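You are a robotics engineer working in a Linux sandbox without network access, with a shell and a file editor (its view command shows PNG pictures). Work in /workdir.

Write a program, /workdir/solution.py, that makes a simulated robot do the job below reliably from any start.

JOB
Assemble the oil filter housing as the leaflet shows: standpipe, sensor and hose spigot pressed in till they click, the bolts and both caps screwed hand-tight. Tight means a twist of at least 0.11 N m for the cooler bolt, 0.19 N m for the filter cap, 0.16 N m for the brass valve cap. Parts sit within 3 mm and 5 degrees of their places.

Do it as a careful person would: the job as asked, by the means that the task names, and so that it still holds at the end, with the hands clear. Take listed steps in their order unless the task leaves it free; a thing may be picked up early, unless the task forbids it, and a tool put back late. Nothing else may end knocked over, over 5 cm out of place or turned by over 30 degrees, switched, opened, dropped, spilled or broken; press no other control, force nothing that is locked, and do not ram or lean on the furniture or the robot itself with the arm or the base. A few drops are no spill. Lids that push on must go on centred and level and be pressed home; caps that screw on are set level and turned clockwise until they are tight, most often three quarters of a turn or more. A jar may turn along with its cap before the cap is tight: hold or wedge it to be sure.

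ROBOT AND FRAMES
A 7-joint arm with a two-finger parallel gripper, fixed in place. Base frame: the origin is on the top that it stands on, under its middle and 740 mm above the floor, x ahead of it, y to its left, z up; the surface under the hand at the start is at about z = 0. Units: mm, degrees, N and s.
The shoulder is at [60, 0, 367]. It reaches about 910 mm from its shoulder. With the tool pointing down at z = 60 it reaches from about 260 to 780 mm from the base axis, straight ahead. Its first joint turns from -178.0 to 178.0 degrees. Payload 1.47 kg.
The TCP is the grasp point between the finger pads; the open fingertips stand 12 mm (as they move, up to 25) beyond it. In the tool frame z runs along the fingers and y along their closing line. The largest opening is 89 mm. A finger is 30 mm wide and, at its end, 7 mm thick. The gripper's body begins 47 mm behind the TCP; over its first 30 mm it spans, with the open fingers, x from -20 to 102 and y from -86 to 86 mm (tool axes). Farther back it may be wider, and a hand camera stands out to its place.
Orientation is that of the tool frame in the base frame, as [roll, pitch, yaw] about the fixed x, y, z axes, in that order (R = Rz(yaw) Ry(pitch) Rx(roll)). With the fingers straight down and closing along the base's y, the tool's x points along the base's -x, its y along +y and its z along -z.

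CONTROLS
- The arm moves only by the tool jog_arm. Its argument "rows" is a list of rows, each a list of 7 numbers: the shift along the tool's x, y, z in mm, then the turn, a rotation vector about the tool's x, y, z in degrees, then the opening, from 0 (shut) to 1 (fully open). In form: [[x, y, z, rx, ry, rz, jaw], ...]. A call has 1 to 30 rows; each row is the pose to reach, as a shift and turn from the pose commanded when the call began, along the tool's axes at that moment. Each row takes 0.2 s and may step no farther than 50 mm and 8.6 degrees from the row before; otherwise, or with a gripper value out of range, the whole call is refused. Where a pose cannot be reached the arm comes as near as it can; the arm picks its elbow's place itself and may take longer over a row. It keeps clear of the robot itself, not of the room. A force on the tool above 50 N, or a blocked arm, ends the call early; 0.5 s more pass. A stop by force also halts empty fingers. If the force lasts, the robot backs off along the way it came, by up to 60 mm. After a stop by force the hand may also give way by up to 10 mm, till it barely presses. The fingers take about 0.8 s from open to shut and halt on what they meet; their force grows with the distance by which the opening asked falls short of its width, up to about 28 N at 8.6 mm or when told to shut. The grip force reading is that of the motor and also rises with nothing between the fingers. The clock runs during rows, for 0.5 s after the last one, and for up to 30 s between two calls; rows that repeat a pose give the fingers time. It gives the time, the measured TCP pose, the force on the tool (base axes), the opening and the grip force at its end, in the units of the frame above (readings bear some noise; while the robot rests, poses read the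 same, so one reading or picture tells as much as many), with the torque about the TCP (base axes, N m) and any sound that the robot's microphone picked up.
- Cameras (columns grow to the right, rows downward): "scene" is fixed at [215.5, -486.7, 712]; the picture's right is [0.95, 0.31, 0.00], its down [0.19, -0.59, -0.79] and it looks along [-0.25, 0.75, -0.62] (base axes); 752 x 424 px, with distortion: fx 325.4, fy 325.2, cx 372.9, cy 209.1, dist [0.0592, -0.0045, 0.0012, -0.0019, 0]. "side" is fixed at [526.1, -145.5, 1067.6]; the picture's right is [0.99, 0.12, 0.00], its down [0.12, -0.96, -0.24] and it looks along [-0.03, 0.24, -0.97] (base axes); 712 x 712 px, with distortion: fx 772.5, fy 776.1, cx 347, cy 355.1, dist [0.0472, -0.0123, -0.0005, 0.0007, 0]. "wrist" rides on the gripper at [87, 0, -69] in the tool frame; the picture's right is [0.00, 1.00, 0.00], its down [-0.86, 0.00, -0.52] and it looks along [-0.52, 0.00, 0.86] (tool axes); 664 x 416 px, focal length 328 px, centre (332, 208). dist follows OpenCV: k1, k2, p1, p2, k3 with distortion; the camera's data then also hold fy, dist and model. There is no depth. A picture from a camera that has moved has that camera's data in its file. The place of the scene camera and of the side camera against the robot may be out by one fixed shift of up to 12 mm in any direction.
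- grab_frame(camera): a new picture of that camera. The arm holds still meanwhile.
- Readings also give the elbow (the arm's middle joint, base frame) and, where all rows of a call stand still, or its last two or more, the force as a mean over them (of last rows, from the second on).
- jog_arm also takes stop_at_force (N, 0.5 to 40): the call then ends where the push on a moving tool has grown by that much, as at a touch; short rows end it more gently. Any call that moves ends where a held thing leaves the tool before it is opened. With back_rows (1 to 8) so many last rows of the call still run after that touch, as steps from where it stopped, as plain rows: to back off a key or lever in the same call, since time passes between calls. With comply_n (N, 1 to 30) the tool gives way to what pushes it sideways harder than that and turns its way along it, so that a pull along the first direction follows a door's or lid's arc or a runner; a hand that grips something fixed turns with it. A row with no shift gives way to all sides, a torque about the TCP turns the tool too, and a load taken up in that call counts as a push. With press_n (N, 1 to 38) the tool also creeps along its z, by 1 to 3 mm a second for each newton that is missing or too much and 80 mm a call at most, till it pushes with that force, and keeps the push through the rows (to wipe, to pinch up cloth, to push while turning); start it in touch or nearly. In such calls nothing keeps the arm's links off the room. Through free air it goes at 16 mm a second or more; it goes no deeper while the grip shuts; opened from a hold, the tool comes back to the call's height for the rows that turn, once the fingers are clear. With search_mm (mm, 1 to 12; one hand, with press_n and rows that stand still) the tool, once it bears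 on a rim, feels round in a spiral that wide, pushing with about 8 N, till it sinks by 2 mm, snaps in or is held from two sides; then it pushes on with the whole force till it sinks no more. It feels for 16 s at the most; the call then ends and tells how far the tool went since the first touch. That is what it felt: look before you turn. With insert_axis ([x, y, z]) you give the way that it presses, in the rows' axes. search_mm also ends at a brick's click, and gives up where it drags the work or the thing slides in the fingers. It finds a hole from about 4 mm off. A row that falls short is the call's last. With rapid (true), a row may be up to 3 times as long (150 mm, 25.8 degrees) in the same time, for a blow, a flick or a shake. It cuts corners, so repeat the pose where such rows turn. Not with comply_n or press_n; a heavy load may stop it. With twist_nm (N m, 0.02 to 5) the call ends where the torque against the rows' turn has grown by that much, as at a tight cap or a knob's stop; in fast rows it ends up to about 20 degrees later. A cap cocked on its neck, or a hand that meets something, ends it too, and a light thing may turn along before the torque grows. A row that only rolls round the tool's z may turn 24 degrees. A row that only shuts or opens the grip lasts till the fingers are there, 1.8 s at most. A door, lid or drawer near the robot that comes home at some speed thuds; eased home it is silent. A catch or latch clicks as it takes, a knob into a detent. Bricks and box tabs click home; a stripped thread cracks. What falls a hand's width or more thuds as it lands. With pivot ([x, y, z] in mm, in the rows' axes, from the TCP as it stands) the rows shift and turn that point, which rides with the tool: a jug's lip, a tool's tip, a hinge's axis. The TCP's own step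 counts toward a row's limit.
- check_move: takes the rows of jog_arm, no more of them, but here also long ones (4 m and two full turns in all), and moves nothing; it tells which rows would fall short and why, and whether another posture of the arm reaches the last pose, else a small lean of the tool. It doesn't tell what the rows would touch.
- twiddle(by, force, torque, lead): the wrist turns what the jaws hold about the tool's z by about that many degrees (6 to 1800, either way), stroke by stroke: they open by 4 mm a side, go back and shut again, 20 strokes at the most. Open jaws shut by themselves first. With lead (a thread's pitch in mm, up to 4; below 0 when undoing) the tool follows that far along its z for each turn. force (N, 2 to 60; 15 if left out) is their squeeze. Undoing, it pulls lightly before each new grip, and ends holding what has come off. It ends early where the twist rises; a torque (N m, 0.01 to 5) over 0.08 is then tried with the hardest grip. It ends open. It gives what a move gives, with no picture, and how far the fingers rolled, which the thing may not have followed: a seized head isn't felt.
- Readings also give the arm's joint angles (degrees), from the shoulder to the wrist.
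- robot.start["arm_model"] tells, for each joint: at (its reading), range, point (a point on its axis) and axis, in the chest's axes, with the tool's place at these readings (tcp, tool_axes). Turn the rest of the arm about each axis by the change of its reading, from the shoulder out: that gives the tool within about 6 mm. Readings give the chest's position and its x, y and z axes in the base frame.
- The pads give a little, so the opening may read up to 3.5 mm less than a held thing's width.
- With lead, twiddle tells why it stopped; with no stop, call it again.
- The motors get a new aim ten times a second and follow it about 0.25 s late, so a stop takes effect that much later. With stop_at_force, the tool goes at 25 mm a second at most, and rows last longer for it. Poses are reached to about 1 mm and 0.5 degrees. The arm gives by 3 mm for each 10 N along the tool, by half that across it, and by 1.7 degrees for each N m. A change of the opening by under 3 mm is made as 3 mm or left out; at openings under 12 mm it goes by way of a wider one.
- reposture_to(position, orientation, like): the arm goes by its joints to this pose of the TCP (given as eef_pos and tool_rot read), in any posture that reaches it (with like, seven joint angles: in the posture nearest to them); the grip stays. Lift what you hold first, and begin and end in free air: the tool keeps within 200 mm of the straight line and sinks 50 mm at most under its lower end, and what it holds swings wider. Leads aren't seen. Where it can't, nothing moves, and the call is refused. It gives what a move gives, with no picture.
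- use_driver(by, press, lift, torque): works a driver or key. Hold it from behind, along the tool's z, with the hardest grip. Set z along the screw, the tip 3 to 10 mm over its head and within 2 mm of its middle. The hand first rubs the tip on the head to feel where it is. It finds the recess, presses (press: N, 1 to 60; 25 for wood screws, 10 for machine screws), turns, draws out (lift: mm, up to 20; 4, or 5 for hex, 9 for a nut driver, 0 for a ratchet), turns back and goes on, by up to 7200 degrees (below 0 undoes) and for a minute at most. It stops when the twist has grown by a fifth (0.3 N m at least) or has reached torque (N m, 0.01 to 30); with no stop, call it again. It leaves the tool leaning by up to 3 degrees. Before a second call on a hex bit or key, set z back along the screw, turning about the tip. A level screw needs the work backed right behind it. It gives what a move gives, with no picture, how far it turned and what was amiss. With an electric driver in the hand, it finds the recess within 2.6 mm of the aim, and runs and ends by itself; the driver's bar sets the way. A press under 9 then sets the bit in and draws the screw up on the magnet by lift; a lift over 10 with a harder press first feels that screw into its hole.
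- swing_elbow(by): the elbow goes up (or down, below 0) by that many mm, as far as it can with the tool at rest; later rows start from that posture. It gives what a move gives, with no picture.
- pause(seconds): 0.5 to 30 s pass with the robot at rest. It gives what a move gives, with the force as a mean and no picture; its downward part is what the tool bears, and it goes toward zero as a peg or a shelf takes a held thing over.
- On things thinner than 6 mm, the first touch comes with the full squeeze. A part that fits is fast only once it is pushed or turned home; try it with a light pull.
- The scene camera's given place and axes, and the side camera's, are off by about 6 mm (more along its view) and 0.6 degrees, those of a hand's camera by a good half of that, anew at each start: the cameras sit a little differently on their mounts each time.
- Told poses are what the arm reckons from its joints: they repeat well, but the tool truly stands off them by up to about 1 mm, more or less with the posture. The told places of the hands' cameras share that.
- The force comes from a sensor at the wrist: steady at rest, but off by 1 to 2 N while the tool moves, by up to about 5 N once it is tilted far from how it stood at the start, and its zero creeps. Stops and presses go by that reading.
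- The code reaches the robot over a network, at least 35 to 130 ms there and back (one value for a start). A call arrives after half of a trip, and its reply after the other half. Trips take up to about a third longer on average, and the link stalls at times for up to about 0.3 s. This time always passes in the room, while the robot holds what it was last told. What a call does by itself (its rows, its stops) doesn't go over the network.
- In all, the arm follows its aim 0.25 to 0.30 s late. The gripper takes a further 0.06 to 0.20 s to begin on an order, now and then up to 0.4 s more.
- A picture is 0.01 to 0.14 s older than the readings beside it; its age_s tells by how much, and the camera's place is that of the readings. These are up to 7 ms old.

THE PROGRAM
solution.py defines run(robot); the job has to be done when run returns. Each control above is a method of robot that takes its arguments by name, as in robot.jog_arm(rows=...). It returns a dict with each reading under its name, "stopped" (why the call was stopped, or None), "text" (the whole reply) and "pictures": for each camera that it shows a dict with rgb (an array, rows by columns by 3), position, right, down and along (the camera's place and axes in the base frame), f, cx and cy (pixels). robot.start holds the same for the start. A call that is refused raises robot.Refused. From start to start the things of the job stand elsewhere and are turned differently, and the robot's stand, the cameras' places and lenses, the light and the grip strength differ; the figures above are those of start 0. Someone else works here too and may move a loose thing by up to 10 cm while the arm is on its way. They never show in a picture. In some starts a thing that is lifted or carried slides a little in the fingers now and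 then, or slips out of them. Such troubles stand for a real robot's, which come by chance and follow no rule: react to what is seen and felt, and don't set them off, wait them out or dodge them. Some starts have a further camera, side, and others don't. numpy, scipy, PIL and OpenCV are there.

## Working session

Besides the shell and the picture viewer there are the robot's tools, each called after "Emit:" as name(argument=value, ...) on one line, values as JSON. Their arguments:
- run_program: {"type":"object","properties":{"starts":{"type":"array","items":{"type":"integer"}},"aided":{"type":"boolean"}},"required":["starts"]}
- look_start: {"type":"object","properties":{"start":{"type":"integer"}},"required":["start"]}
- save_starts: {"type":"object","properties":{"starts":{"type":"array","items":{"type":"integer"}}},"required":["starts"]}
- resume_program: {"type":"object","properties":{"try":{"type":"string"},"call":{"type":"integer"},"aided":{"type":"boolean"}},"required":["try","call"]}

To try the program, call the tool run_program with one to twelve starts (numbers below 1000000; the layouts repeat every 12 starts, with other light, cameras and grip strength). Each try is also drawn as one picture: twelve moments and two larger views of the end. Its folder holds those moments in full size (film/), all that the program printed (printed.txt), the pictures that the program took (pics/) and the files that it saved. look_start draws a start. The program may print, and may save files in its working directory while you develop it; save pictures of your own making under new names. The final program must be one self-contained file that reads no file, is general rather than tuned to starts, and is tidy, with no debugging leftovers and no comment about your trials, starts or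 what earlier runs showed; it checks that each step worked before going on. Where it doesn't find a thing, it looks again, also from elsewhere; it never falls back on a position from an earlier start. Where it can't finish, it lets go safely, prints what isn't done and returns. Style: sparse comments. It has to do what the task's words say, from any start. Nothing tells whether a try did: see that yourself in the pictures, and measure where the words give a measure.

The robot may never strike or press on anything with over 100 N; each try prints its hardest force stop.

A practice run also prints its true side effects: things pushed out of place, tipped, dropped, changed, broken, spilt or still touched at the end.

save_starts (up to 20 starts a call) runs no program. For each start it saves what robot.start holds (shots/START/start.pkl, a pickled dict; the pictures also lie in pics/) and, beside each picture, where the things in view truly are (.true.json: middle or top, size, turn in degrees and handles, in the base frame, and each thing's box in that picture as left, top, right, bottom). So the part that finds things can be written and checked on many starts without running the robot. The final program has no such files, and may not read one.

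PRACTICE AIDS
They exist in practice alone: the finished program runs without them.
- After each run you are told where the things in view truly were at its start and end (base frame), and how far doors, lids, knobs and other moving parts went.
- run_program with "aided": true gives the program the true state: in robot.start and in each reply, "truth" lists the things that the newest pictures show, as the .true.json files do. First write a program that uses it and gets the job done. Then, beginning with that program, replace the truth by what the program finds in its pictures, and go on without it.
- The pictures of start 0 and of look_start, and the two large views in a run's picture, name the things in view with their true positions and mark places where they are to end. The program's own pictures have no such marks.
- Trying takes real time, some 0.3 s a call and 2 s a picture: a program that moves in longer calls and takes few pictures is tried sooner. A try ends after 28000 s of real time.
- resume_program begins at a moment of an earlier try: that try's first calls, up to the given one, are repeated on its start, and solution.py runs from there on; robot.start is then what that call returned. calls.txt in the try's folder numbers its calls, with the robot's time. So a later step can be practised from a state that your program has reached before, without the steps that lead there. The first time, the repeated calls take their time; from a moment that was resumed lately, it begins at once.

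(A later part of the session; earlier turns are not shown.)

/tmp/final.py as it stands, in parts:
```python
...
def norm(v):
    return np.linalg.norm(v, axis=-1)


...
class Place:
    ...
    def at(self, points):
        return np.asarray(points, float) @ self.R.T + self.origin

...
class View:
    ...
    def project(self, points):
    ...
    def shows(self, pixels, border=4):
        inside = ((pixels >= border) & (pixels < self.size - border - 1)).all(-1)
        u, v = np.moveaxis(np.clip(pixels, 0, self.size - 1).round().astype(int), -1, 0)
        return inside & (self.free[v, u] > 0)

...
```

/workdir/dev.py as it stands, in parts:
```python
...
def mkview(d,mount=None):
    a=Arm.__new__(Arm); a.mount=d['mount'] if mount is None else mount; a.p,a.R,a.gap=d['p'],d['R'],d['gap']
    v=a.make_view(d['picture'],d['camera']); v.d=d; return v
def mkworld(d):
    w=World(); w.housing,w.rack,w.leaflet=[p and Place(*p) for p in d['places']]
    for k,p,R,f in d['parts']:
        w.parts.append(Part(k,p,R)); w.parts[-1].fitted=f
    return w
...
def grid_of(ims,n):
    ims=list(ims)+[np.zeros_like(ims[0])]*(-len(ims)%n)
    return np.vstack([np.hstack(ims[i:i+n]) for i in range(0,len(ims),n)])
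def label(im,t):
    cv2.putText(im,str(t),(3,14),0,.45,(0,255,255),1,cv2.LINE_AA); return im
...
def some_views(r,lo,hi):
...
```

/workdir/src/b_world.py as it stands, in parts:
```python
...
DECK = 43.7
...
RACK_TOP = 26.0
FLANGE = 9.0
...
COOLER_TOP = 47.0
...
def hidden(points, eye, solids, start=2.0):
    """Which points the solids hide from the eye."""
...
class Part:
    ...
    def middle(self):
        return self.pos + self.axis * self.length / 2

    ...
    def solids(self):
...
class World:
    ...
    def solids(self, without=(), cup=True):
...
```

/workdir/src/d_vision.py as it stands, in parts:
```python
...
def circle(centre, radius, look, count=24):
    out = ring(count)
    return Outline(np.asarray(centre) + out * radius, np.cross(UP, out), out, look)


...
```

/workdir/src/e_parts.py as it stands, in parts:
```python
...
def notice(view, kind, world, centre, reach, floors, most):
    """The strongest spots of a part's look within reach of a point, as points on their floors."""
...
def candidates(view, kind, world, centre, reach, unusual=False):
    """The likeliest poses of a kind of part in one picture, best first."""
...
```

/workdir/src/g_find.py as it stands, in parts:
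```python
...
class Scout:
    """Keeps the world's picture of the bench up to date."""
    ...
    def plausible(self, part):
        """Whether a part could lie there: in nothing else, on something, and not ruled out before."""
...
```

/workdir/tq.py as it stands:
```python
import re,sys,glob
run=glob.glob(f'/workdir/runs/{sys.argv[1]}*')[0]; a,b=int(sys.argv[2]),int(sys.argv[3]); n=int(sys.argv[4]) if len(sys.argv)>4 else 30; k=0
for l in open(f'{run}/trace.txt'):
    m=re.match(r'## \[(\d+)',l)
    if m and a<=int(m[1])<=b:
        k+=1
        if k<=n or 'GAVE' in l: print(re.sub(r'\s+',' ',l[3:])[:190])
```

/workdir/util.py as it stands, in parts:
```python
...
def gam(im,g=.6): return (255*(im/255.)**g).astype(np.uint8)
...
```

View /tmp/s.png

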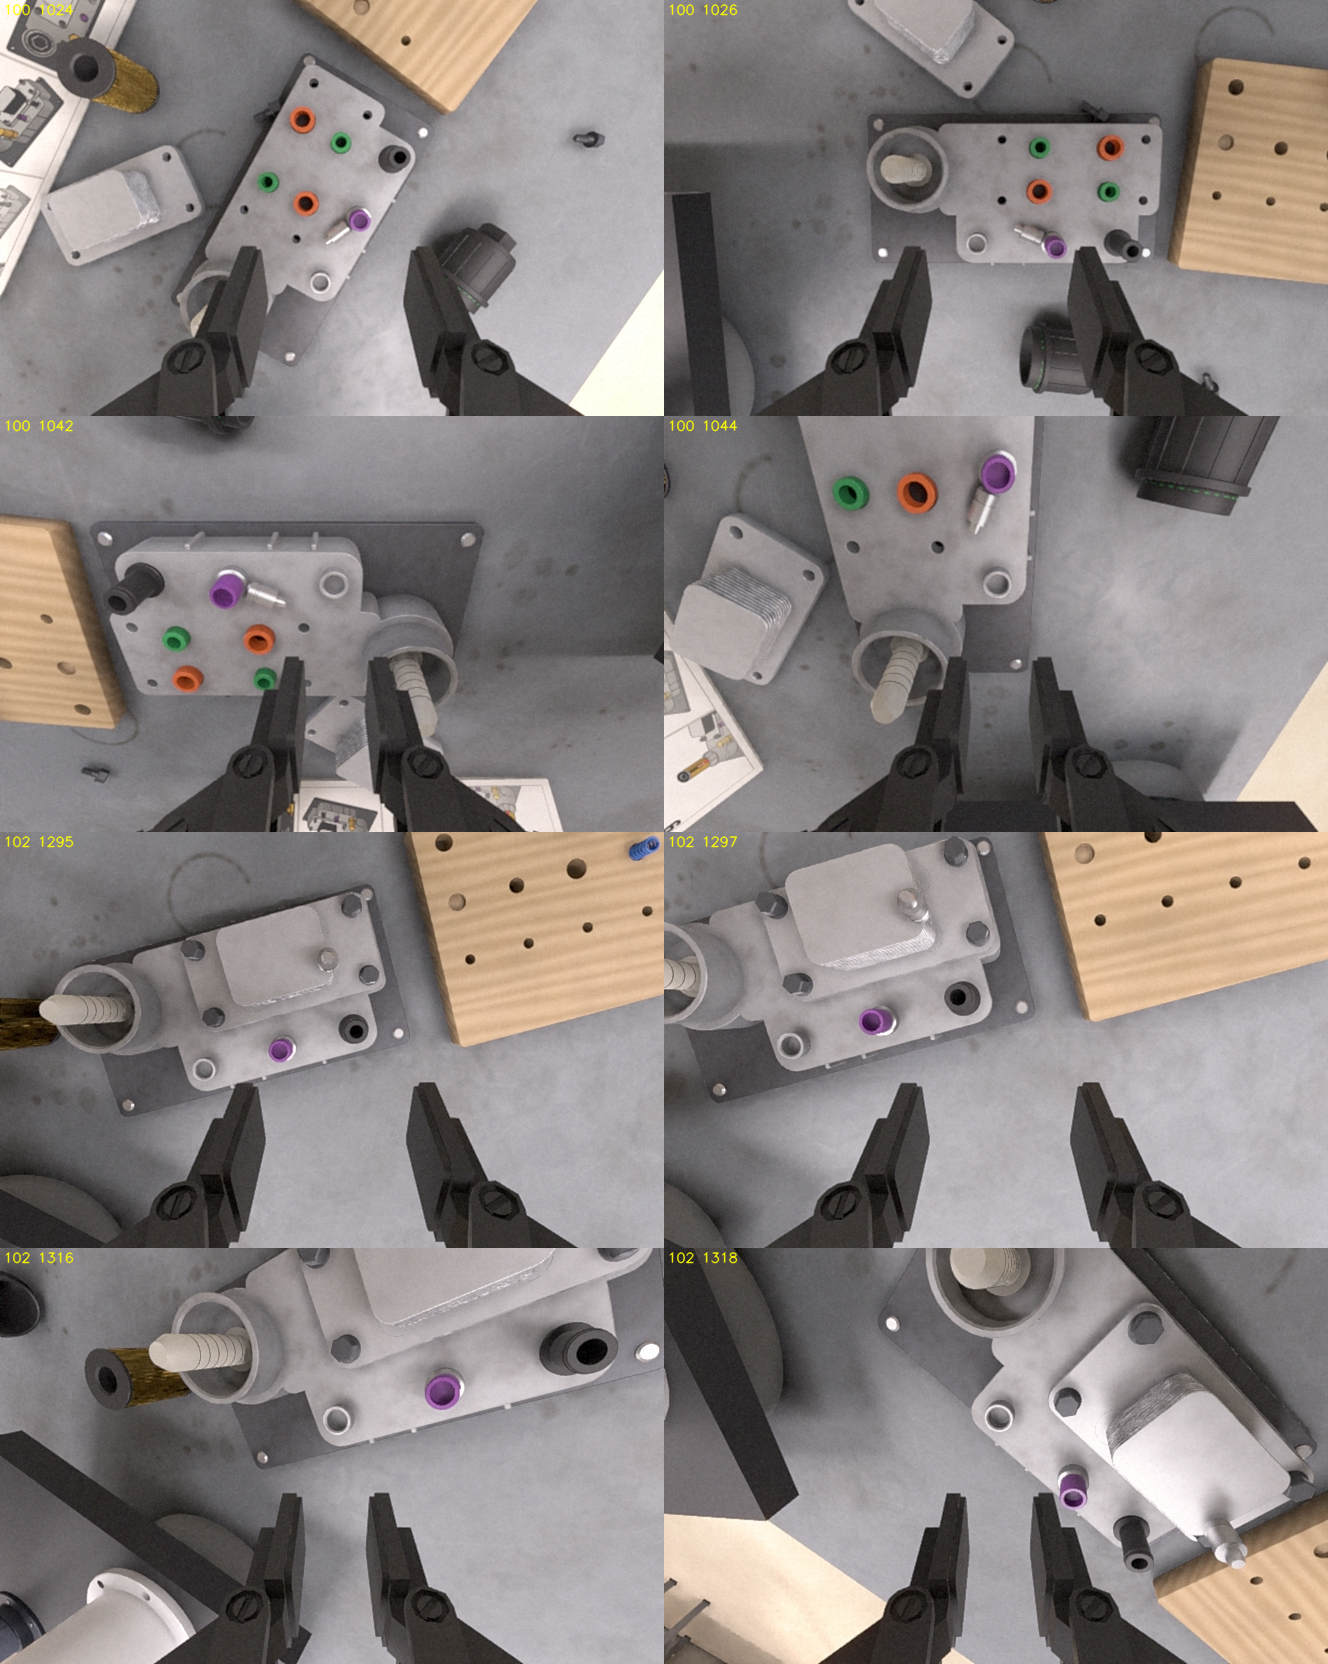

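```bash
cd /workdir && for x in "103 1193 1504 16" "105 1488 1692 16" "100 1689 2073 24" "101 1553 1779 24"; do set -- $x; echo "== $x"; python3 tq.py 032_start$1 $2 $3 $4; done
```

```text
== 103 1193 1504 16
[1193] INJECT piston at [-60. -55. 111.] lean 1 
[1193] TROUBLE piston the piston slipped out of the fingers 
[1196] seat piston 0.55 [ 2.39 1.13 -0. ] 
[1201] tumbled 0.63 0.68 48 tilt 129 <truth [-71.1, 56.4, 31.2] tilt 91> 
[1201] examined piston 0.75 0.68 [410.11 73.61 13.81] 
[1201] seat piston 0.49 [ 0.03 -0.24 0. ] 
[1201] seat piston 0.49 [ 0.03 -0.24 0. ] 
[1203] seat piston 0.58 [ 0.05 -0.11 -0. ] 
[1205] seat piston 0.6 [ 0.01 -0.01 -0. ] 
[1207] seat piston 0.57 [ 0.03 -0.22 -0. ] 
[1209] seat piston 0.53 [ 0.04 -0.14 -0. ] 
[1215] seat piston 0.73 [-4.18 1.38 -0. ] 
[1217] seat piston 0.76 [-1.3 0.45 -0. ] 
[1217] found piston 0.76 2 [314.76 117.8 58. ] <truth [24.2, 12.2, -13.0] tilt 91> 
[1229] straightened [3.7, 3.2] 
[1232] TROUBLE piston the part does not stand in its seat 
[1504] GAVE UP piston [{'name': 'valve piston', 'centre': [339.0, 130.0, 45.0], 'size': [14.0, 14.0, 28.0], 'yaw': 180.0, 'tilt': 91, 'foot_top_z': [38.0, 53.0]}] 
== 105 1488 1692 16
[1488] INJECT piston at [ 38. -11. 137.] lean 0 
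[1488] TROUBLE piston the piston slipped out of the fingers 
[1491] seat piston 0.59 [-2.1 -1.16 0. ] 
[1493] seat piston 0.72 [-1.97 -0.65 0. ] 
[1493] found piston 0.72 2 [314.19 216.34 58. ] <truth [155.8, 58.7, 4.0] tilt 90> 
[1504] straightened [3.5, 3.5] 
[1507] TROUBLE piston the part does not stand in its seat 
[1511] inspected piston 0.7 [ 1.06 2.54 -0. ] rise 90 <truth [152.8, 55.5, 4.0] tilt 90> 
[1522] straightened [4.7, 3.9] 
[1525] TROUBLE piston the part does not stand in its seat 
[1529] inspected piston 0.69 [ 1.79 -2.61 -0. ] rise 90 <truth [152.0, 60.6, 4.0] tilt 90> 
[1534] confirm piston 0.73 [ 0.15 3.82 -0. ] 0.0 
[1538] shut 0.0 of 14 23.0 [ 0.6 -1.4 -2.2] at [-0.16 -0.39 -0.17] 
[1542] TROUBLE piston the fingers did not close on the part 
[1544] seat piston 0.66 [ 0.35 -0.5 -0. ] 
[1546] seat piston 0.79 [ 0.34 -0.79 -0. ] 
[1692] GAVE UP piston [{'name': 'valve piston', 'centre': [470.0, 275.0, 62.0], 'size': [14.0, 14.0, 28.0], 'yaw': 94.0, 'tilt': 90, 'foot_top_z': [55.0, 69.0]}] 
== 100 1689 2073 24
[1689] INJECT brass cap at [ 9. -23. 123.] lean 6 
[1689] TROUBLE brass cap the brass cap slipped out of the fingers 
[1697] tumbled 0.85 0.55 29 tilt 65 <truth [-3.4, -2.1, -3.4] tilt 92> 
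[1697] examined brass cap 0.74 0.85 [408.06 187.08 54.7 ] 
[1697] found brass cap 0.85 2 [408.06 187.08 54.7 ] <truth [-1.1, -0.1, 2.3] tilt 92> 
[1704] tumbled 0.79 0.59 173 tilt 92 <truth [-2.5, 0.1, 1.8] tilt 92> 
[1704] inspected brass cap 0.79 [ 0.43 -0.04 0.13] rise -1 <truth [-1.5, -0.0, 2.2] tilt 92> 
[1704] PLAN brass cap 6.6 lean 62 to [67. 0. 43.7] stage 
[1710] confirm brass cap 0.8 [ 3.16 -1.12 -0. ] 2.3 
[1710] TROUBLE brass cap the part is not seen where it was 
[1719] tumbled 0.71 0.58 25 tilt 69 <truth [-2.5, -1.6, -2.8] tilt 92> 
[1721] tumbled 0.7 0.59 29 tilt 118 <truth [-2.7, -2.3, -4.3] tilt 92> 
[1721] inspected brass cap 0.7 [1.01 0.18 2.96] rise -2 <truth [-2.5, -0.2, -0.8] tilt 92> 
[1721] PLAN brass cap 5.4 lean 69 to [67. 0. 43.7] stage 
[1726] confirm brass cap 0.66 [-0.8 -0.66 -0.01] 2.3 
[1730] shut 26.0 of 26 27.6 [-0.9 0.9 0.9] at [ 0.05 -0.35 -0.29] 
[1733] lifted 26.0 [ 0.2 -0.4 -0.7] 
[1740] inserted brass cap short 0.0 foot [67.29 0.51 43.75] [ 0.7 -1.3 0. ] 
[1744] PLAN brass cap 0.4 lean 0 to [-89. -68. 50.] 
[1749] confirm brass cap 0.65 [-1.72 1.43 -0. ] 0.0 
[1753] shut 25.6 of 26 27.2 [-0.1 -0.8 0.8] at [-0.05 0.24 -0.45] 
[1756] lifted 25.6 [ 0. -0.8 -0.3] 
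[1760] inserted brass cap short 4.2 foot [-88.22 -67.62 54.2 ] [-0.1 -1.1 0.9] 
[1771] screw grip 0.0 [ 0.1 -1. 0.8] arc 360 [ 29.6 8.5 -1. 153.9 0.7 17.6 -22. ] 
[2073] GAVE UP brass cap [{'name': 'brass valve cap', 'centre': [438.0, 37.0, 13.0], 'size': [27.0, 31.0, 44.0], 'yaw': 50.0, 'tilt': 91, 'foot_top_z': [-7.0, 34.0]}] 
== 101 1553 1779 24
[1553] INJECT brass cap at [-53. -40. 126.] lean 0 
[1553] TROUBLE brass cap the brass cap slipped out of the fingers 
[1556] seat brass cap 0.15 [ 1.12 -0.75 -0. ] 
[1558] seat brass cap 0.13 [ 0.98 -0.44 0. ] 
[1558] found brass cap 0.9 1 [315.12 124.59 14.11] <truth [-0.1, -0.6, -1.1] tilt 91> 
[1564] tumbled 0.8 0.71 18 tilt 75 <truth [0.6, -0.4, 2.2] tilt 91> 
[1564] inspected brass cap 0.8 [-0.09 -1.08 -2.52] rise -1 <truth [-0.0, 0.5, 1.4] tilt 91> 
[1564] PLAN brass cap 2.5 lean 90 to [ 0. 0. 90.7] stage 
[1569] confirm brass cap 0.77 [ 0.07 -1.26 -0. ] 1.1 
[1573] shut 30.7 of 26 27.9 [-0.2 -0.1 0.4] at [ 0.08 -0.04 -0.55] 
[1577] TROUBLE brass cap the fingers did not close on the part 
[1583] tumbled 0.85 0.56 21 tilt 110 <truth [0.7, 2.2, -1.8] tilt 91> 
[1583] inspected brass cap 0.85 [ 0.22 0.8 -0.02] rise -1 <truth [-0.5, 1.2, 1.4] tilt 91> 
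[1583] PLAN brass cap 2.5 lean 90 to [ 0. 0. 90.7] stage 
[1587] confirm brass cap 0.72 [-0.34 -0.29 -0. ] 0.9 
[1591] shut 30.7 of 26 28.5 [-0.4 0.1 0.6] at [ 0.41 -0.09 0.27] 
[1595] TROUBLE brass cap the fingers did not close on the part 
[1601] tumbled 0.82 0.64 16 tilt 107 <truth [0.2, 1.6, -0.9] tilt 91> 
[1601] inspected brass cap 0.82 [-0.01 0.18 2.54] rise -2 <truth [-0.5, 0.8, -1.1] tilt 91> 
[1601] SNATCH brass cap 1.9 width 45.0 61.0 [-1.35 -0.47 10.33] 
[1605] confirm brass cap 0.75 [-0.45 0.91 -0. ] 0.8 
[1609] shut 44.4 of 45.0 27.9 [-0.3 0.4 0.4] at [0.11 0.36 0. ] 
[1612] lifted 44.4 [ 0. 0.2 -0.7] 
[1620] put down [433.58 50.17 15.17] 1.6092146081242928 
[1779] GAVE UP brass cap [{'name': 'brass valve cap', 'centre': [461.0, 63.0, 13.0], 'size': [27.0, 31.0, 44.0], 'yaw': 114.0, 'tilt': 91, 'foot_top_z': [-7.0, 34.0]}] 
```

```bash
cd /workdir && for x in "96 1149 1417 30" "97 1243 1524 30" "99 1685 2006 30"; do set -- $x; echo "== $x"; python3 tq.py 032_start$1 $2 $3 1000 | grep -v "seat standpipe" | (head -$4; tail -1); done
```

```text
== 96 1149 1417 30
[1149] INJECT standpipe at [-219. -18. 173.] lean 124 
[1149] TROUBLE standpipe the standpipe slipped out of the fingers 
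[1199] tumbled 0.4 0.51 25 tilt 155 <truth [-114.0, -21.3, -76.8] tilt 95> 
[1199] examined standpipe 0.78 0.51 [315.02 186.28 89.78] 
[1224] tumbled 0.39 0.46 173 tilt 89 <truth [-341.0, -14.1, -39.6] tilt 95> 
[1224] examined standpipe 0.67 0.46 [542.04 179.07 52.63] 
[1229] tumbled 0.41 0.46 50 tilt 138 <truth [-240.7, -66.4, -34.4] tilt 95> 
[1229] examined standpipe 0.65 0.41 [451.41 237.8 66.18] 
[1235] tumbled 0.43 0.53 159 tilt 107 <truth [151.1, -143.2, 9.0] tilt 95> 
[1235] examined standpipe 0.64 0.53 [ 49.94 308.22 3.99] 
[1242] tumbled 0.45 0.46 2 tilt 86 <truth [-442.1, -108.5, -25.7] tilt 95> 
[1242] examined standpipe 0.57 0.45 [642.93 273.56 38.5 ] 
[1300] tumbled 0.38 0.48 1 tilt 93 <truth [-342.9, -10.4, -46.9] tilt 95> 
[1300] examined standpipe 0.6 0.48 [543.92 175.44 59.87] 
[1307] TROUBLE standpipe no standpipe was found 
[1357] tumbled 0.43 0.47 172 tilt 89 <truth [-343.1, -21.1, -46.3] tilt 95> 
[1357] examined standpipe 0.65 0.43 [545.39 189.66 63.24] 
[1403] tumbled 0.44 0.42 17 tilt 109 <truth [-433.1, -125.9, -38.1] tilt 95> 
[1403] examined standpipe 0.59 0.44 [631.78 286.84 42.15] 
[1417] TROUBLE standpipe no standpipe was found 
[1417] GAVE UP standpipe [{'name': 'white standpipe', 'centre': [201.0, 165.0, 13.0], 'size': [30.0, 30.0, 84.0], 'yaw': 162.0, 'tilt': 95, 'foot_top_z': [-9.0, 35.0]}] 
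[1417] PLAN piston 3.2 lean 0 to [-89. -68. 44.] 
== 97 1243 1524 30
[1243] INJECT standpipe at [ -46. -149. 107.] lean 97 
[1243] TROUBLE standpipe the standpipe slipped out of the fingers 
[1269] tumbled 0.47 0.53 166 tilt 72 <truth [-339.4, 478.8, -26.7] tilt 95> 
[1269] examined standpipe 0.73 0.53 [ 450.36 -567.81 39.7 ] 
[1382] TROUBLE standpipe no standpipe was found 
[1429] tumbled 0.51 0.53 180 tilt 87 <truth [-326.7, 426.3, -38.1] tilt 95> 
[1429] examined standpipe 0.7 0.51 [ 440.22 -522.36 42.69] 
[1434] tumbled 0.43 0.52 171 tilt 75 <truth [-339.0, 483.9, -29.5] tilt 95> 
[1434] examined standpipe 0.68 0.52 [ 449.97 -572.93 42.54] 
[1489] tumbled 0.44 0.44 9 tilt 86 <truth [-222.4, 235.9, -37.9] tilt 95> 
[1489] examined standpipe 0.59 0.44 [ 324.93 -322.89 66.6 ] 
[1524] TROUBLE standpipe no standpipe was found 
[1524] GAVE UP standpipe [{'name': 'white standpipe', 'centre': [111.0, -89.0, 13.0], 'size': [30.0, 30.0, 84.0], 'yaw': -93.0, 'tilt': 95, 'foot_top_z': [-8.0, 33.0]}] 
[1524] PLAN piston 3.2 lean 0 to [-89. -68. 44.] 
== 99 1685 2006 30
[1685] INJECT standpipe at [244. 107. 107.] lean 85 
[1685] TROUBLE standpipe the standpipe slipped out of the fingers 
[1741] tumbled 0.5 0.47 29 tilt 70 <truth [156.8, 266.8, -41.1] tilt 95> 
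[1741] examined standpipe 0.68 0.5 [ 512.57 -184.53 62.38] 
[1745] tumbled 0.26 0.5 154 tilt 26 <truth [341.6, 101.1, -65.4] tilt 95> 
[1745] examined standpipe 0.66 0.5 [333.44 -16.08 81.43] 
[1750] tumbled 0.5 0.51 149 tilt 112 <truth [224.7, 137.3, -36.8] tilt 95> 
[1750] examined standpipe 0.62 0.5 [449.55 -44.99 62.56] 
[1819] tumbled 0.54 0.41 28 tilt 118 <truth [174.0, 264.4, -45.6] tilt 95> 
[1819] examined standpipe 0.66 0.54 [ 511.84 -185.68 64.48] 
[1823] tumbled 0.24 0.56 157 tilt 23 <truth [348.5, 88.5, -48.6] tilt 95> 
[1823] examined standpipe 0.65 0.56 [326.5 -3.48 64.63] 
[1829] tumbled 0.45 0.47 71 tilt 160 <truth [211.4, 148.9, -43.4] tilt 95> 
[1829] examined standpipe 0.56 0.45 [473.79 -67.14 68.44] 
[1850] TROUBLE standpipe no standpipe was found 
[1983] tumbled 0.51 0.46 159 tilt 68 <truth [158.0, 260.6, -45.8] tilt 95> 
[1983] examined standpipe 0.66 0.51 [ 520.47 -176.57 63.04] 
[1987] tumbled 0.25 0.54 157 tilt 23 <truth [336.6, 91.2, -67.7] tilt 95> 
[1987] examined standpipe 0.65 0.54 [338.39 -6.24 83.73] 
[2006] TROUBLE standpipe no standpipe was found 
[2006] GAVE UP standpipe [{'name': 'white standpipe', 'centre': [675.0, 85.0, 16.0], 'size': [30.0, 30.0, 84.0], 'yaw': 169.0, 'tilt': 95, 'foot_top_z': [-8.0, 40.0]}] 
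[2006] PLAN piston 3.3 lean 0 to [-89. -68. 44.] 
```

```bash
cd /workdir && export OMP_NUM_THREADS=1 && cat > t_where.py <<'E'
# pictures that should show a true point best
from dev import *
def best(r,lo,hi,pt,n=3):
    D=some_views(r,lo,hi); out=[]
    for d in D:
        if d['camera']!='wrist': continue
        v=mkview(d); w=mkworld(d); px=v.project(np.array(pt,float))
        if v.shows(px,10): out.append((norm(v.eye-pt)+300*hidden(np.array([pt],float),v.eye,w.solids())[0],d,v))
    print(r,len(D),len(out),[(d['call'],int(s)) for s,d,v in sorted(out,key=lambda o:o[0])[:8]])
    ims=[]
    for s,d,v in sorted(out,key=lambda o:o[0])[:n]:
        im=gam(v.rgb[:,:,::-1].copy(),.8); u=v.project(np.array(pt,float)); cv2.circle(im,(int(u[0]),int(u[1])),50,(0,255,0),1)
        ims.append(label(im,f"{r[-3:]} {d['call']}"))
    return ims+[np.zeros((416,664,3),np.uint8)]*(n-len(ims))
if __name__=='__main__':
    ims=[]
    for a in sys.argv[1:]:
        s,lo,hi,x,y,z=a.split(','); ims+=best(glob.glob(f'runs/{s}*')[0],int(lo),int(hi),(float(x),float(y),float(z)),2)
    cv2.imwrite('/tmp/s.png',grid_of(ims,2))
E
python3 t_where.py 032_start96,1149,1417,201,165,13 032_start97,1243,1524,111,-89,13 032_start99,1685,2006,675,85,16
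```

```text
runs/032_start96 90 37 [(1156, 286), (1158, 293), (1166, 293), (1164, 297), (1152, 301), (1154, 312), (1294, 320), (1307, 320)]
runs/032_start97 89 39 [(1296, 331), (1349, 332), (1437, 332), (1246, 347), (1378, 379), (1439, 380), (1305, 381), (1524, 395)]
runs/032_start99 98 13 [(1694, 622), (1737, 629), (1990, 647), (1921, 658), (1938, 662), (1862, 678), (1779, 679), (1910, 682)]
```

View /tmp/s.png

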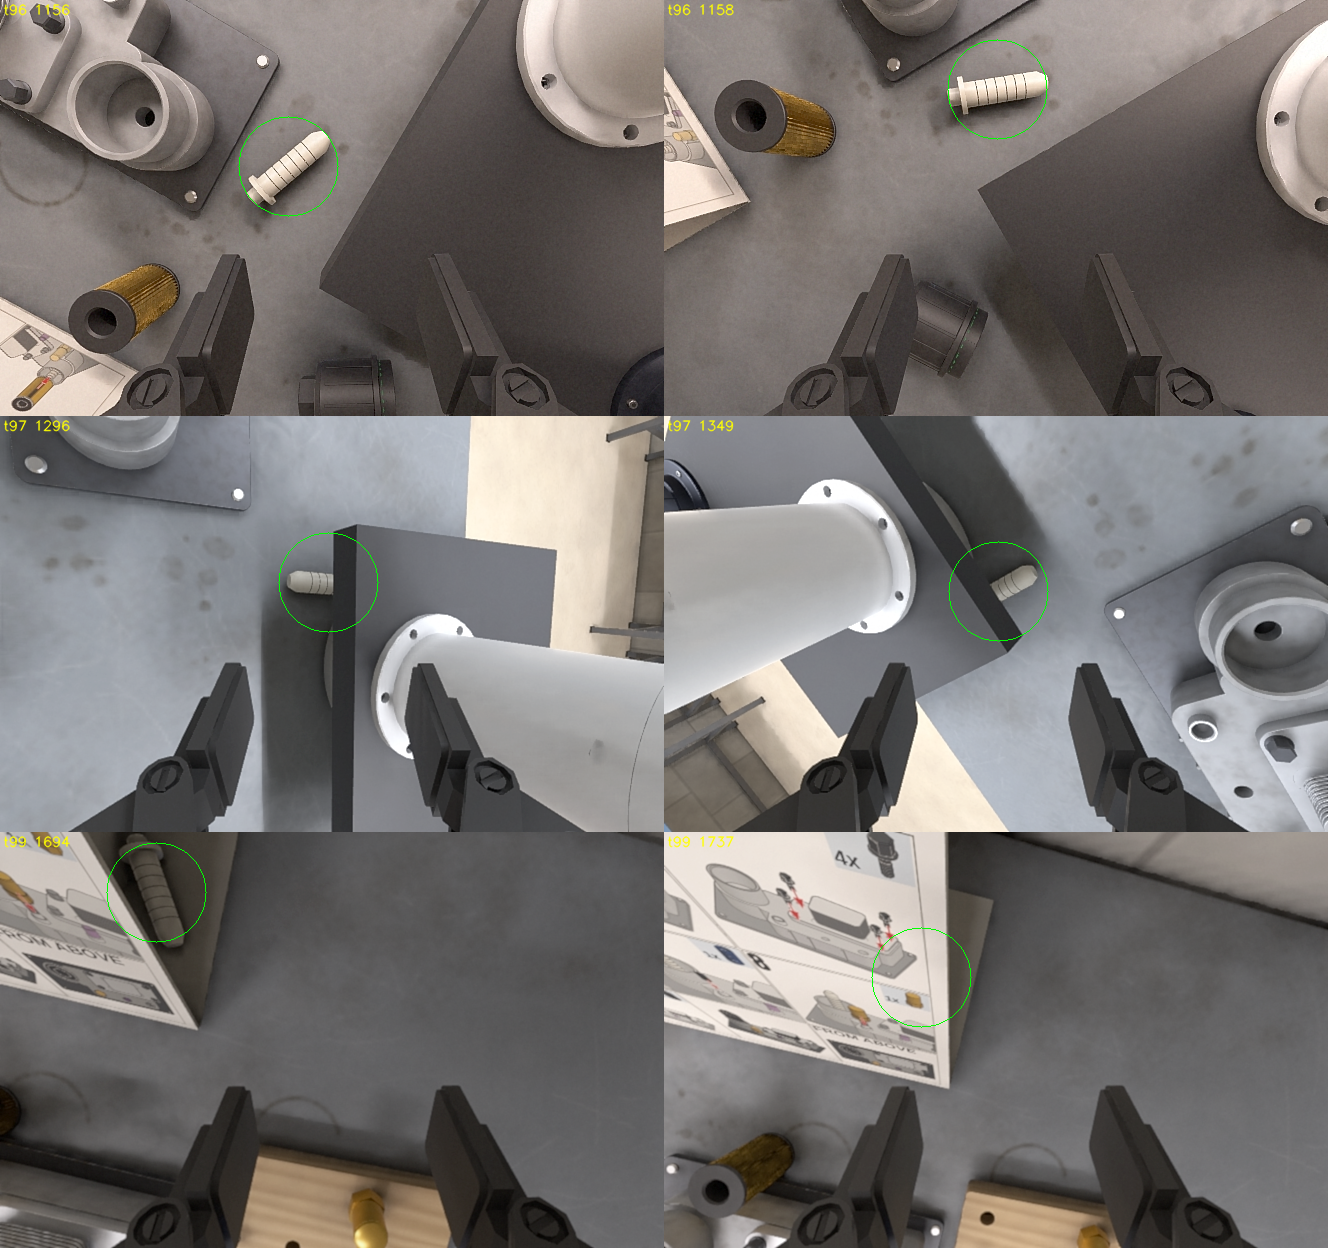

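```bash
cd /workdir && export OMP_NUM_THREADS=1 && python3 - <<'E'
from dev import *
D=some_views('runs/032_start96',1149,1160)
for d in D[:4]:
    v=mkview(d); w=mkworld(d)
    print(d['call'],[(p.kind,p.middle.round()) for p in w.parts if not p.fitted])
    c=w.housing.at([-219,-18,0])
    pts=notice(v,'standpipe',w,c,160,(0,RACK_TOP,DECK,DECK+FLANGE,DECK+COOLER_TOP),5)
    print(np.array(pts))
    s=Scout.__new__(Scout); s.world=w; s.ghosts=[]
    for p in candidates(v,'standpipe',w,c,160,True): print('  ',round(p.score,2),p.middle,p.axis,s.plausible(p))
E
sed -n 1,140p src/d_vision.py
```

```text
1152 [('piston', array([634., 213.,  35.])), ('brass cap', array([734., 280.,  48.])), ('spring', array([795., 236.,  30.])), ('filter', array([257., 327.,  36.])), ('filter cap', array([179., 198.,  31.]))]
[[208.37 190.26   0.  ]
 [190.04 135.26   0.  ]
 [355.03 209.3   43.7 ]
 [340.37 154.3   43.7 ]
 [303.7  146.97  43.7 ]]
   0.97 [200.94 165.42  13.1 ] [-0.34 -0.94 -0.07] False
   0.97 [200.94 165.43  13.09] [-0.34 -0.94 -0.07] False
   0.31 [313.17 177.11  85.7 ] [-0.  0.  1.] True
   0.24 [316.31 183.47  85.7 ] [0. 0. 1.] True
   0.21 [309.99 176.1   85.7 ] [0. 0. 1.] True
1154 [('piston', array([634., 213.,  35.])), ('brass cap', array([734., 280.,  48.])), ('spring', array([795., 236.,  30.])), ('filter', array([257., 327.,  36.])), ('filter cap', array([179., 198.,  31.]))]
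[[355.03 212.97  43.7 ]
 [208.37 186.59   0.  ]
 [344.03 154.3   43.7 ]
 [190.04 135.26   0.  ]
 [384.37 179.97  52.7 ]]
   0.89 [200.78 165.14  12.84] [-0.34 -0.94 -0.08] False
   0.89 [200.76 165.12  12.79] [-0.34 -0.94 -0.08] False
   0.17 [316.64 194.19  85.7 ] [-0.  0.  1.] True
   0.13 [366.2  119.47  85.7 ] [0. 0. 1.] False
   0.0 [421.89 144.56  65.58] [-0.88  0.47 -0.07] False
1156 [('piston', array([634., 213.,  35.])), ('brass cap', array([734., 280.,  48.])), ('spring', array([795., 236.,  30.])), ('filter', array([257., 327.,  36.])), ('filter cap', array([179., 198.,  31.]))]
[[212.04 190.26   0.  ]
 [355.03 212.97  43.7 ]
 [193.7  135.26   0.  ]
 [344.03 150.63  43.7 ]
 [380.7  194.63  52.7 ]]
   0.88 [200.73 165.68  12.99] [-0.34 -0.94 -0.07] False
   0.88 [200.73 165.68  13.  ] [-0.34 -0.94 -0.07] False
   0.43 [379.72 241.14  56.56] [-0.99 -0.15 -0.07] False
   0.23 [333.63 115.65  56.61] [-0.2   0.98 -0.07] True
   0.21 [405.9  224.07  65.59] [ 0.84  0.54 -0.07] False
1158 [('piston', array([634., 213.,  35.])), ('brass cap', array([734., 280.,  48.])), ('spring', array([795., 236.,  30.])), ('filter', array([257., 327.,  36.])), ('filter cap', array([179., 198.,  31.]))]
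[[215.7  190.26   0.  ]
 [193.7  135.26   0.  ]
 [267.04 149.92   8.  ]
 [245.04 263.59   0.  ]]
   0.77 [200.67 165.4   12.81] [-0.34 -0.94 -0.07] False
   0.77 [200.68 165.41  12.82] [-0.34 -0.94 -0.07] False
   0.55 [257.48 175.32  20.89] [ 0.02  1.   -0.07] True
   0.49 [264.6  228.54  42.  ] [0. 0. 1.] False


# ---------------------------------------------------------------- fitting outlines to pictures

class Outline:
    """Points on a thing's edges in its own frame, with the edges' directions and the way out.

    Across each edge the picture map named in looks falls outward; a name with "?" may also rise.
    """

    def __init__(self, points, tangents, outward, looks):
        self.points = np.asarray(points, float)
        self.tangents = np.broadcast_to(tangents, self.points.shape)
        self.outward = np.broadcast_to(outward, self.points.shape)
        self.looks = np.broadcast_to(np.asarray(looks, "U8"), len(self.points))

    def __add__(self, other):
        return Outline(*(np.concatenate([getattr(self, k), getattr(other, k)])
                         for k in ("points", "tangents", "outward", "looks")))

    def __len__(self):
        return len(self.points)

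    def only(self, keep):
        return Outline(self.points[keep], self.tangents[keep], self.outward[keep], self.looks[keep])

    def seen(self, view, pos, R):
        """Pixels and outward normals in the picture."""
        points = self.points @ R.T + pos
        pixels = view.project(points)
        t = unit(view.project(points + self.tangents @ R.T * 0.3) - pixels)
        normals = np.column_stack([t[:, 1], -t[:, 0]])
        out = view.project(points + self.outward @ R.T * 0.3) - pixels
        return pixels, normals * np.where((normals * out).sum(1) < 0, -1, 1)[:, None]


def join(outlines):
    return sum(outlines[1:], outlines[0])


def circle(centre, radius, look, count=24):
    out = ring(count)
    return Outline(np.asarray(centre) + out * radius, np.cross(UP, out), out, look)


def segment(a, b, outward, look, count):
    a, b = np.asarray(a, float), np.asarray(b, float)
    return Outline(a + ((np.arange(count) + 0.5) / count)[:, None] * (b - a), unit(b - a), outward, look)


def rectangle(low, high, z, look, inset=10.0, spacing=8.0):
    (x0, y0), (x1, y1) = low, high
    nx, ny = int((x1 - x0) / spacing), int((y1 - y0) / spacing)
    return join([segment((x0 + inset, y, z), (x1 - inset, y, z), s * EY, look, nx) for y, s in ((y0, -1), (y1, 1))]
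                + [segment((x, y0 + inset, z), (x, y1 - inset, z), s * EX, look, ny) for x, s in ((x0, -1), (x1, 1))])


def steps_across(view, outline, pixels, normals, width):
    """The fall of each point's map over one pixel, at offsets along its normal."""
    offsets = np.linspace(-width, width, 2 * int(np.ceil(width * 3)) + 1)
    falls = np.zeros((len(pixels), len(offsets)))
    for look in set(outline.looks):
        i = outline.looks == look
        at = (pixels[i, None] + offsets[:, None] * normals[i, None]).astype(np.float32)
        half = (0.6 * normals[i, None]).astype(np.float32)
        image = view.map(look.rstrip("?"))
        inner, outer = (map_coordinates(image, np.moveaxis((at + s * half)[..., ::-1], -1, 0), order=1, mode="nearest")
                        for s in (-1, 1))
        falls[i] = np.abs(inner - outer) if look.endswith("?") else inner - outer
    return offsets, falls


def find_edges(view, outline, pos, R, width):
    """The picture's edge next to each point: pixels, normals and weights from 0 to 1."""
    pixels, normals = outline.seen(view, pos, R)
    offsets, falls = steps_across(view, outline, pixels, normals, width)
    j = (falls * (1 - 0.4 * (offsets / width) ** 2)).argmax(1)
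    rows, k = np.arange(len(j)), np.clip(j, 1, len(offsets) - 2)
    near = np.clip(k[:, None] + np.arange(-3, 4), 0, len(offsets) - 1)
    share = np.maximum(falls[rows[:, None], near] - 0.6 * falls[rows, k, None], 0) + 1e-9
    shift = (share * offsets[near]).sum(1) / share.sum(1)
    weight = np.clip((falls[rows, k] - 0.015) / 0.06, 0, 1) * (j == k)
    return pixels + shift[:, None] * normals, normals, weight


def visible(view, outline, pos, R, solids):
    points = outline.points @ R.T + pos
    keep = view.shows(view.project(points))
    if keep.any() and solids:
        keep[keep] = ~hidden(points[keep], view.eye, solids)
    return outline.only(keep)


def fit_outline(views, outline_for, pose_of, spread, widths, solids=()):
    """Fit the numbers x of pose_of(x) so that the outline lies on the pictures' edges.

    x starts at zero, and spread tells how far each number may be off.
    """
    x = np.zeros(len(spread))
    spread = np.asarray(spread, float)
    for width in widths:
        pos, R = pose_of(x)
        marks = []
        for view in views:
            outline = visible(view, outline_for(view, pos, R), pos, R, solids)
            if len(outline):
                marks.append((view, outline.points, *find_edges(view, outline, pos, R, width)))
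        if not marks:
            break

        def misses(x):
            pos, R = pose_of(x)
            return np.concatenate([((v.project(p @ R.T + pos) - e) * n).sum(1) for v, p, e, n, _ in marks])

        weight = np.concatenate([m[4] for m in marks])
        miss = misses(x)
        J = np.column_stack([(misses(x + d) - miss) / 0.01 for d in np.eye(len(x)) * 0.01])
        move = np.zeros(len(x))
        for scale in (width, width / 2, width / 3, width / 4):
            w = weight / (1 + ((miss + J @ move) / max(scale, 0.5)) ** 2) / max(width / 2, 1.0) ** 2
            move = -np.linalg.solve(J.T @ (J * w[:, None]) + np.diag(spread ** -2), J.T @ (w * miss) + x / spread ** 2)
        x = x + move
    return x


def support(view, outline, pos, R, solids=(), width=1.0, full=0.08):
    """How well the picture bears out the visible outline, from 0 to 1, and the share that is visible."""
    shown = visible(view, outline, pos, R, solids)
    if len(shown) < 6:
        return 0.0, 0.0
    _, falls = steps_across(view, shown, *shown.seen(view, pos, R), width)
    return float(np.clip(falls.max(1) / full, 0, 1).mean()), len(shown) / len(outline)


def level_pose(pos, R):
    """pose_of for a shift and a turn about the vertical."""
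    return lambda x: (pos + x[:3], turn(UP * x[3]) @ R)


def best_shift(view, outline, pos, R, reach, solids=()):
```

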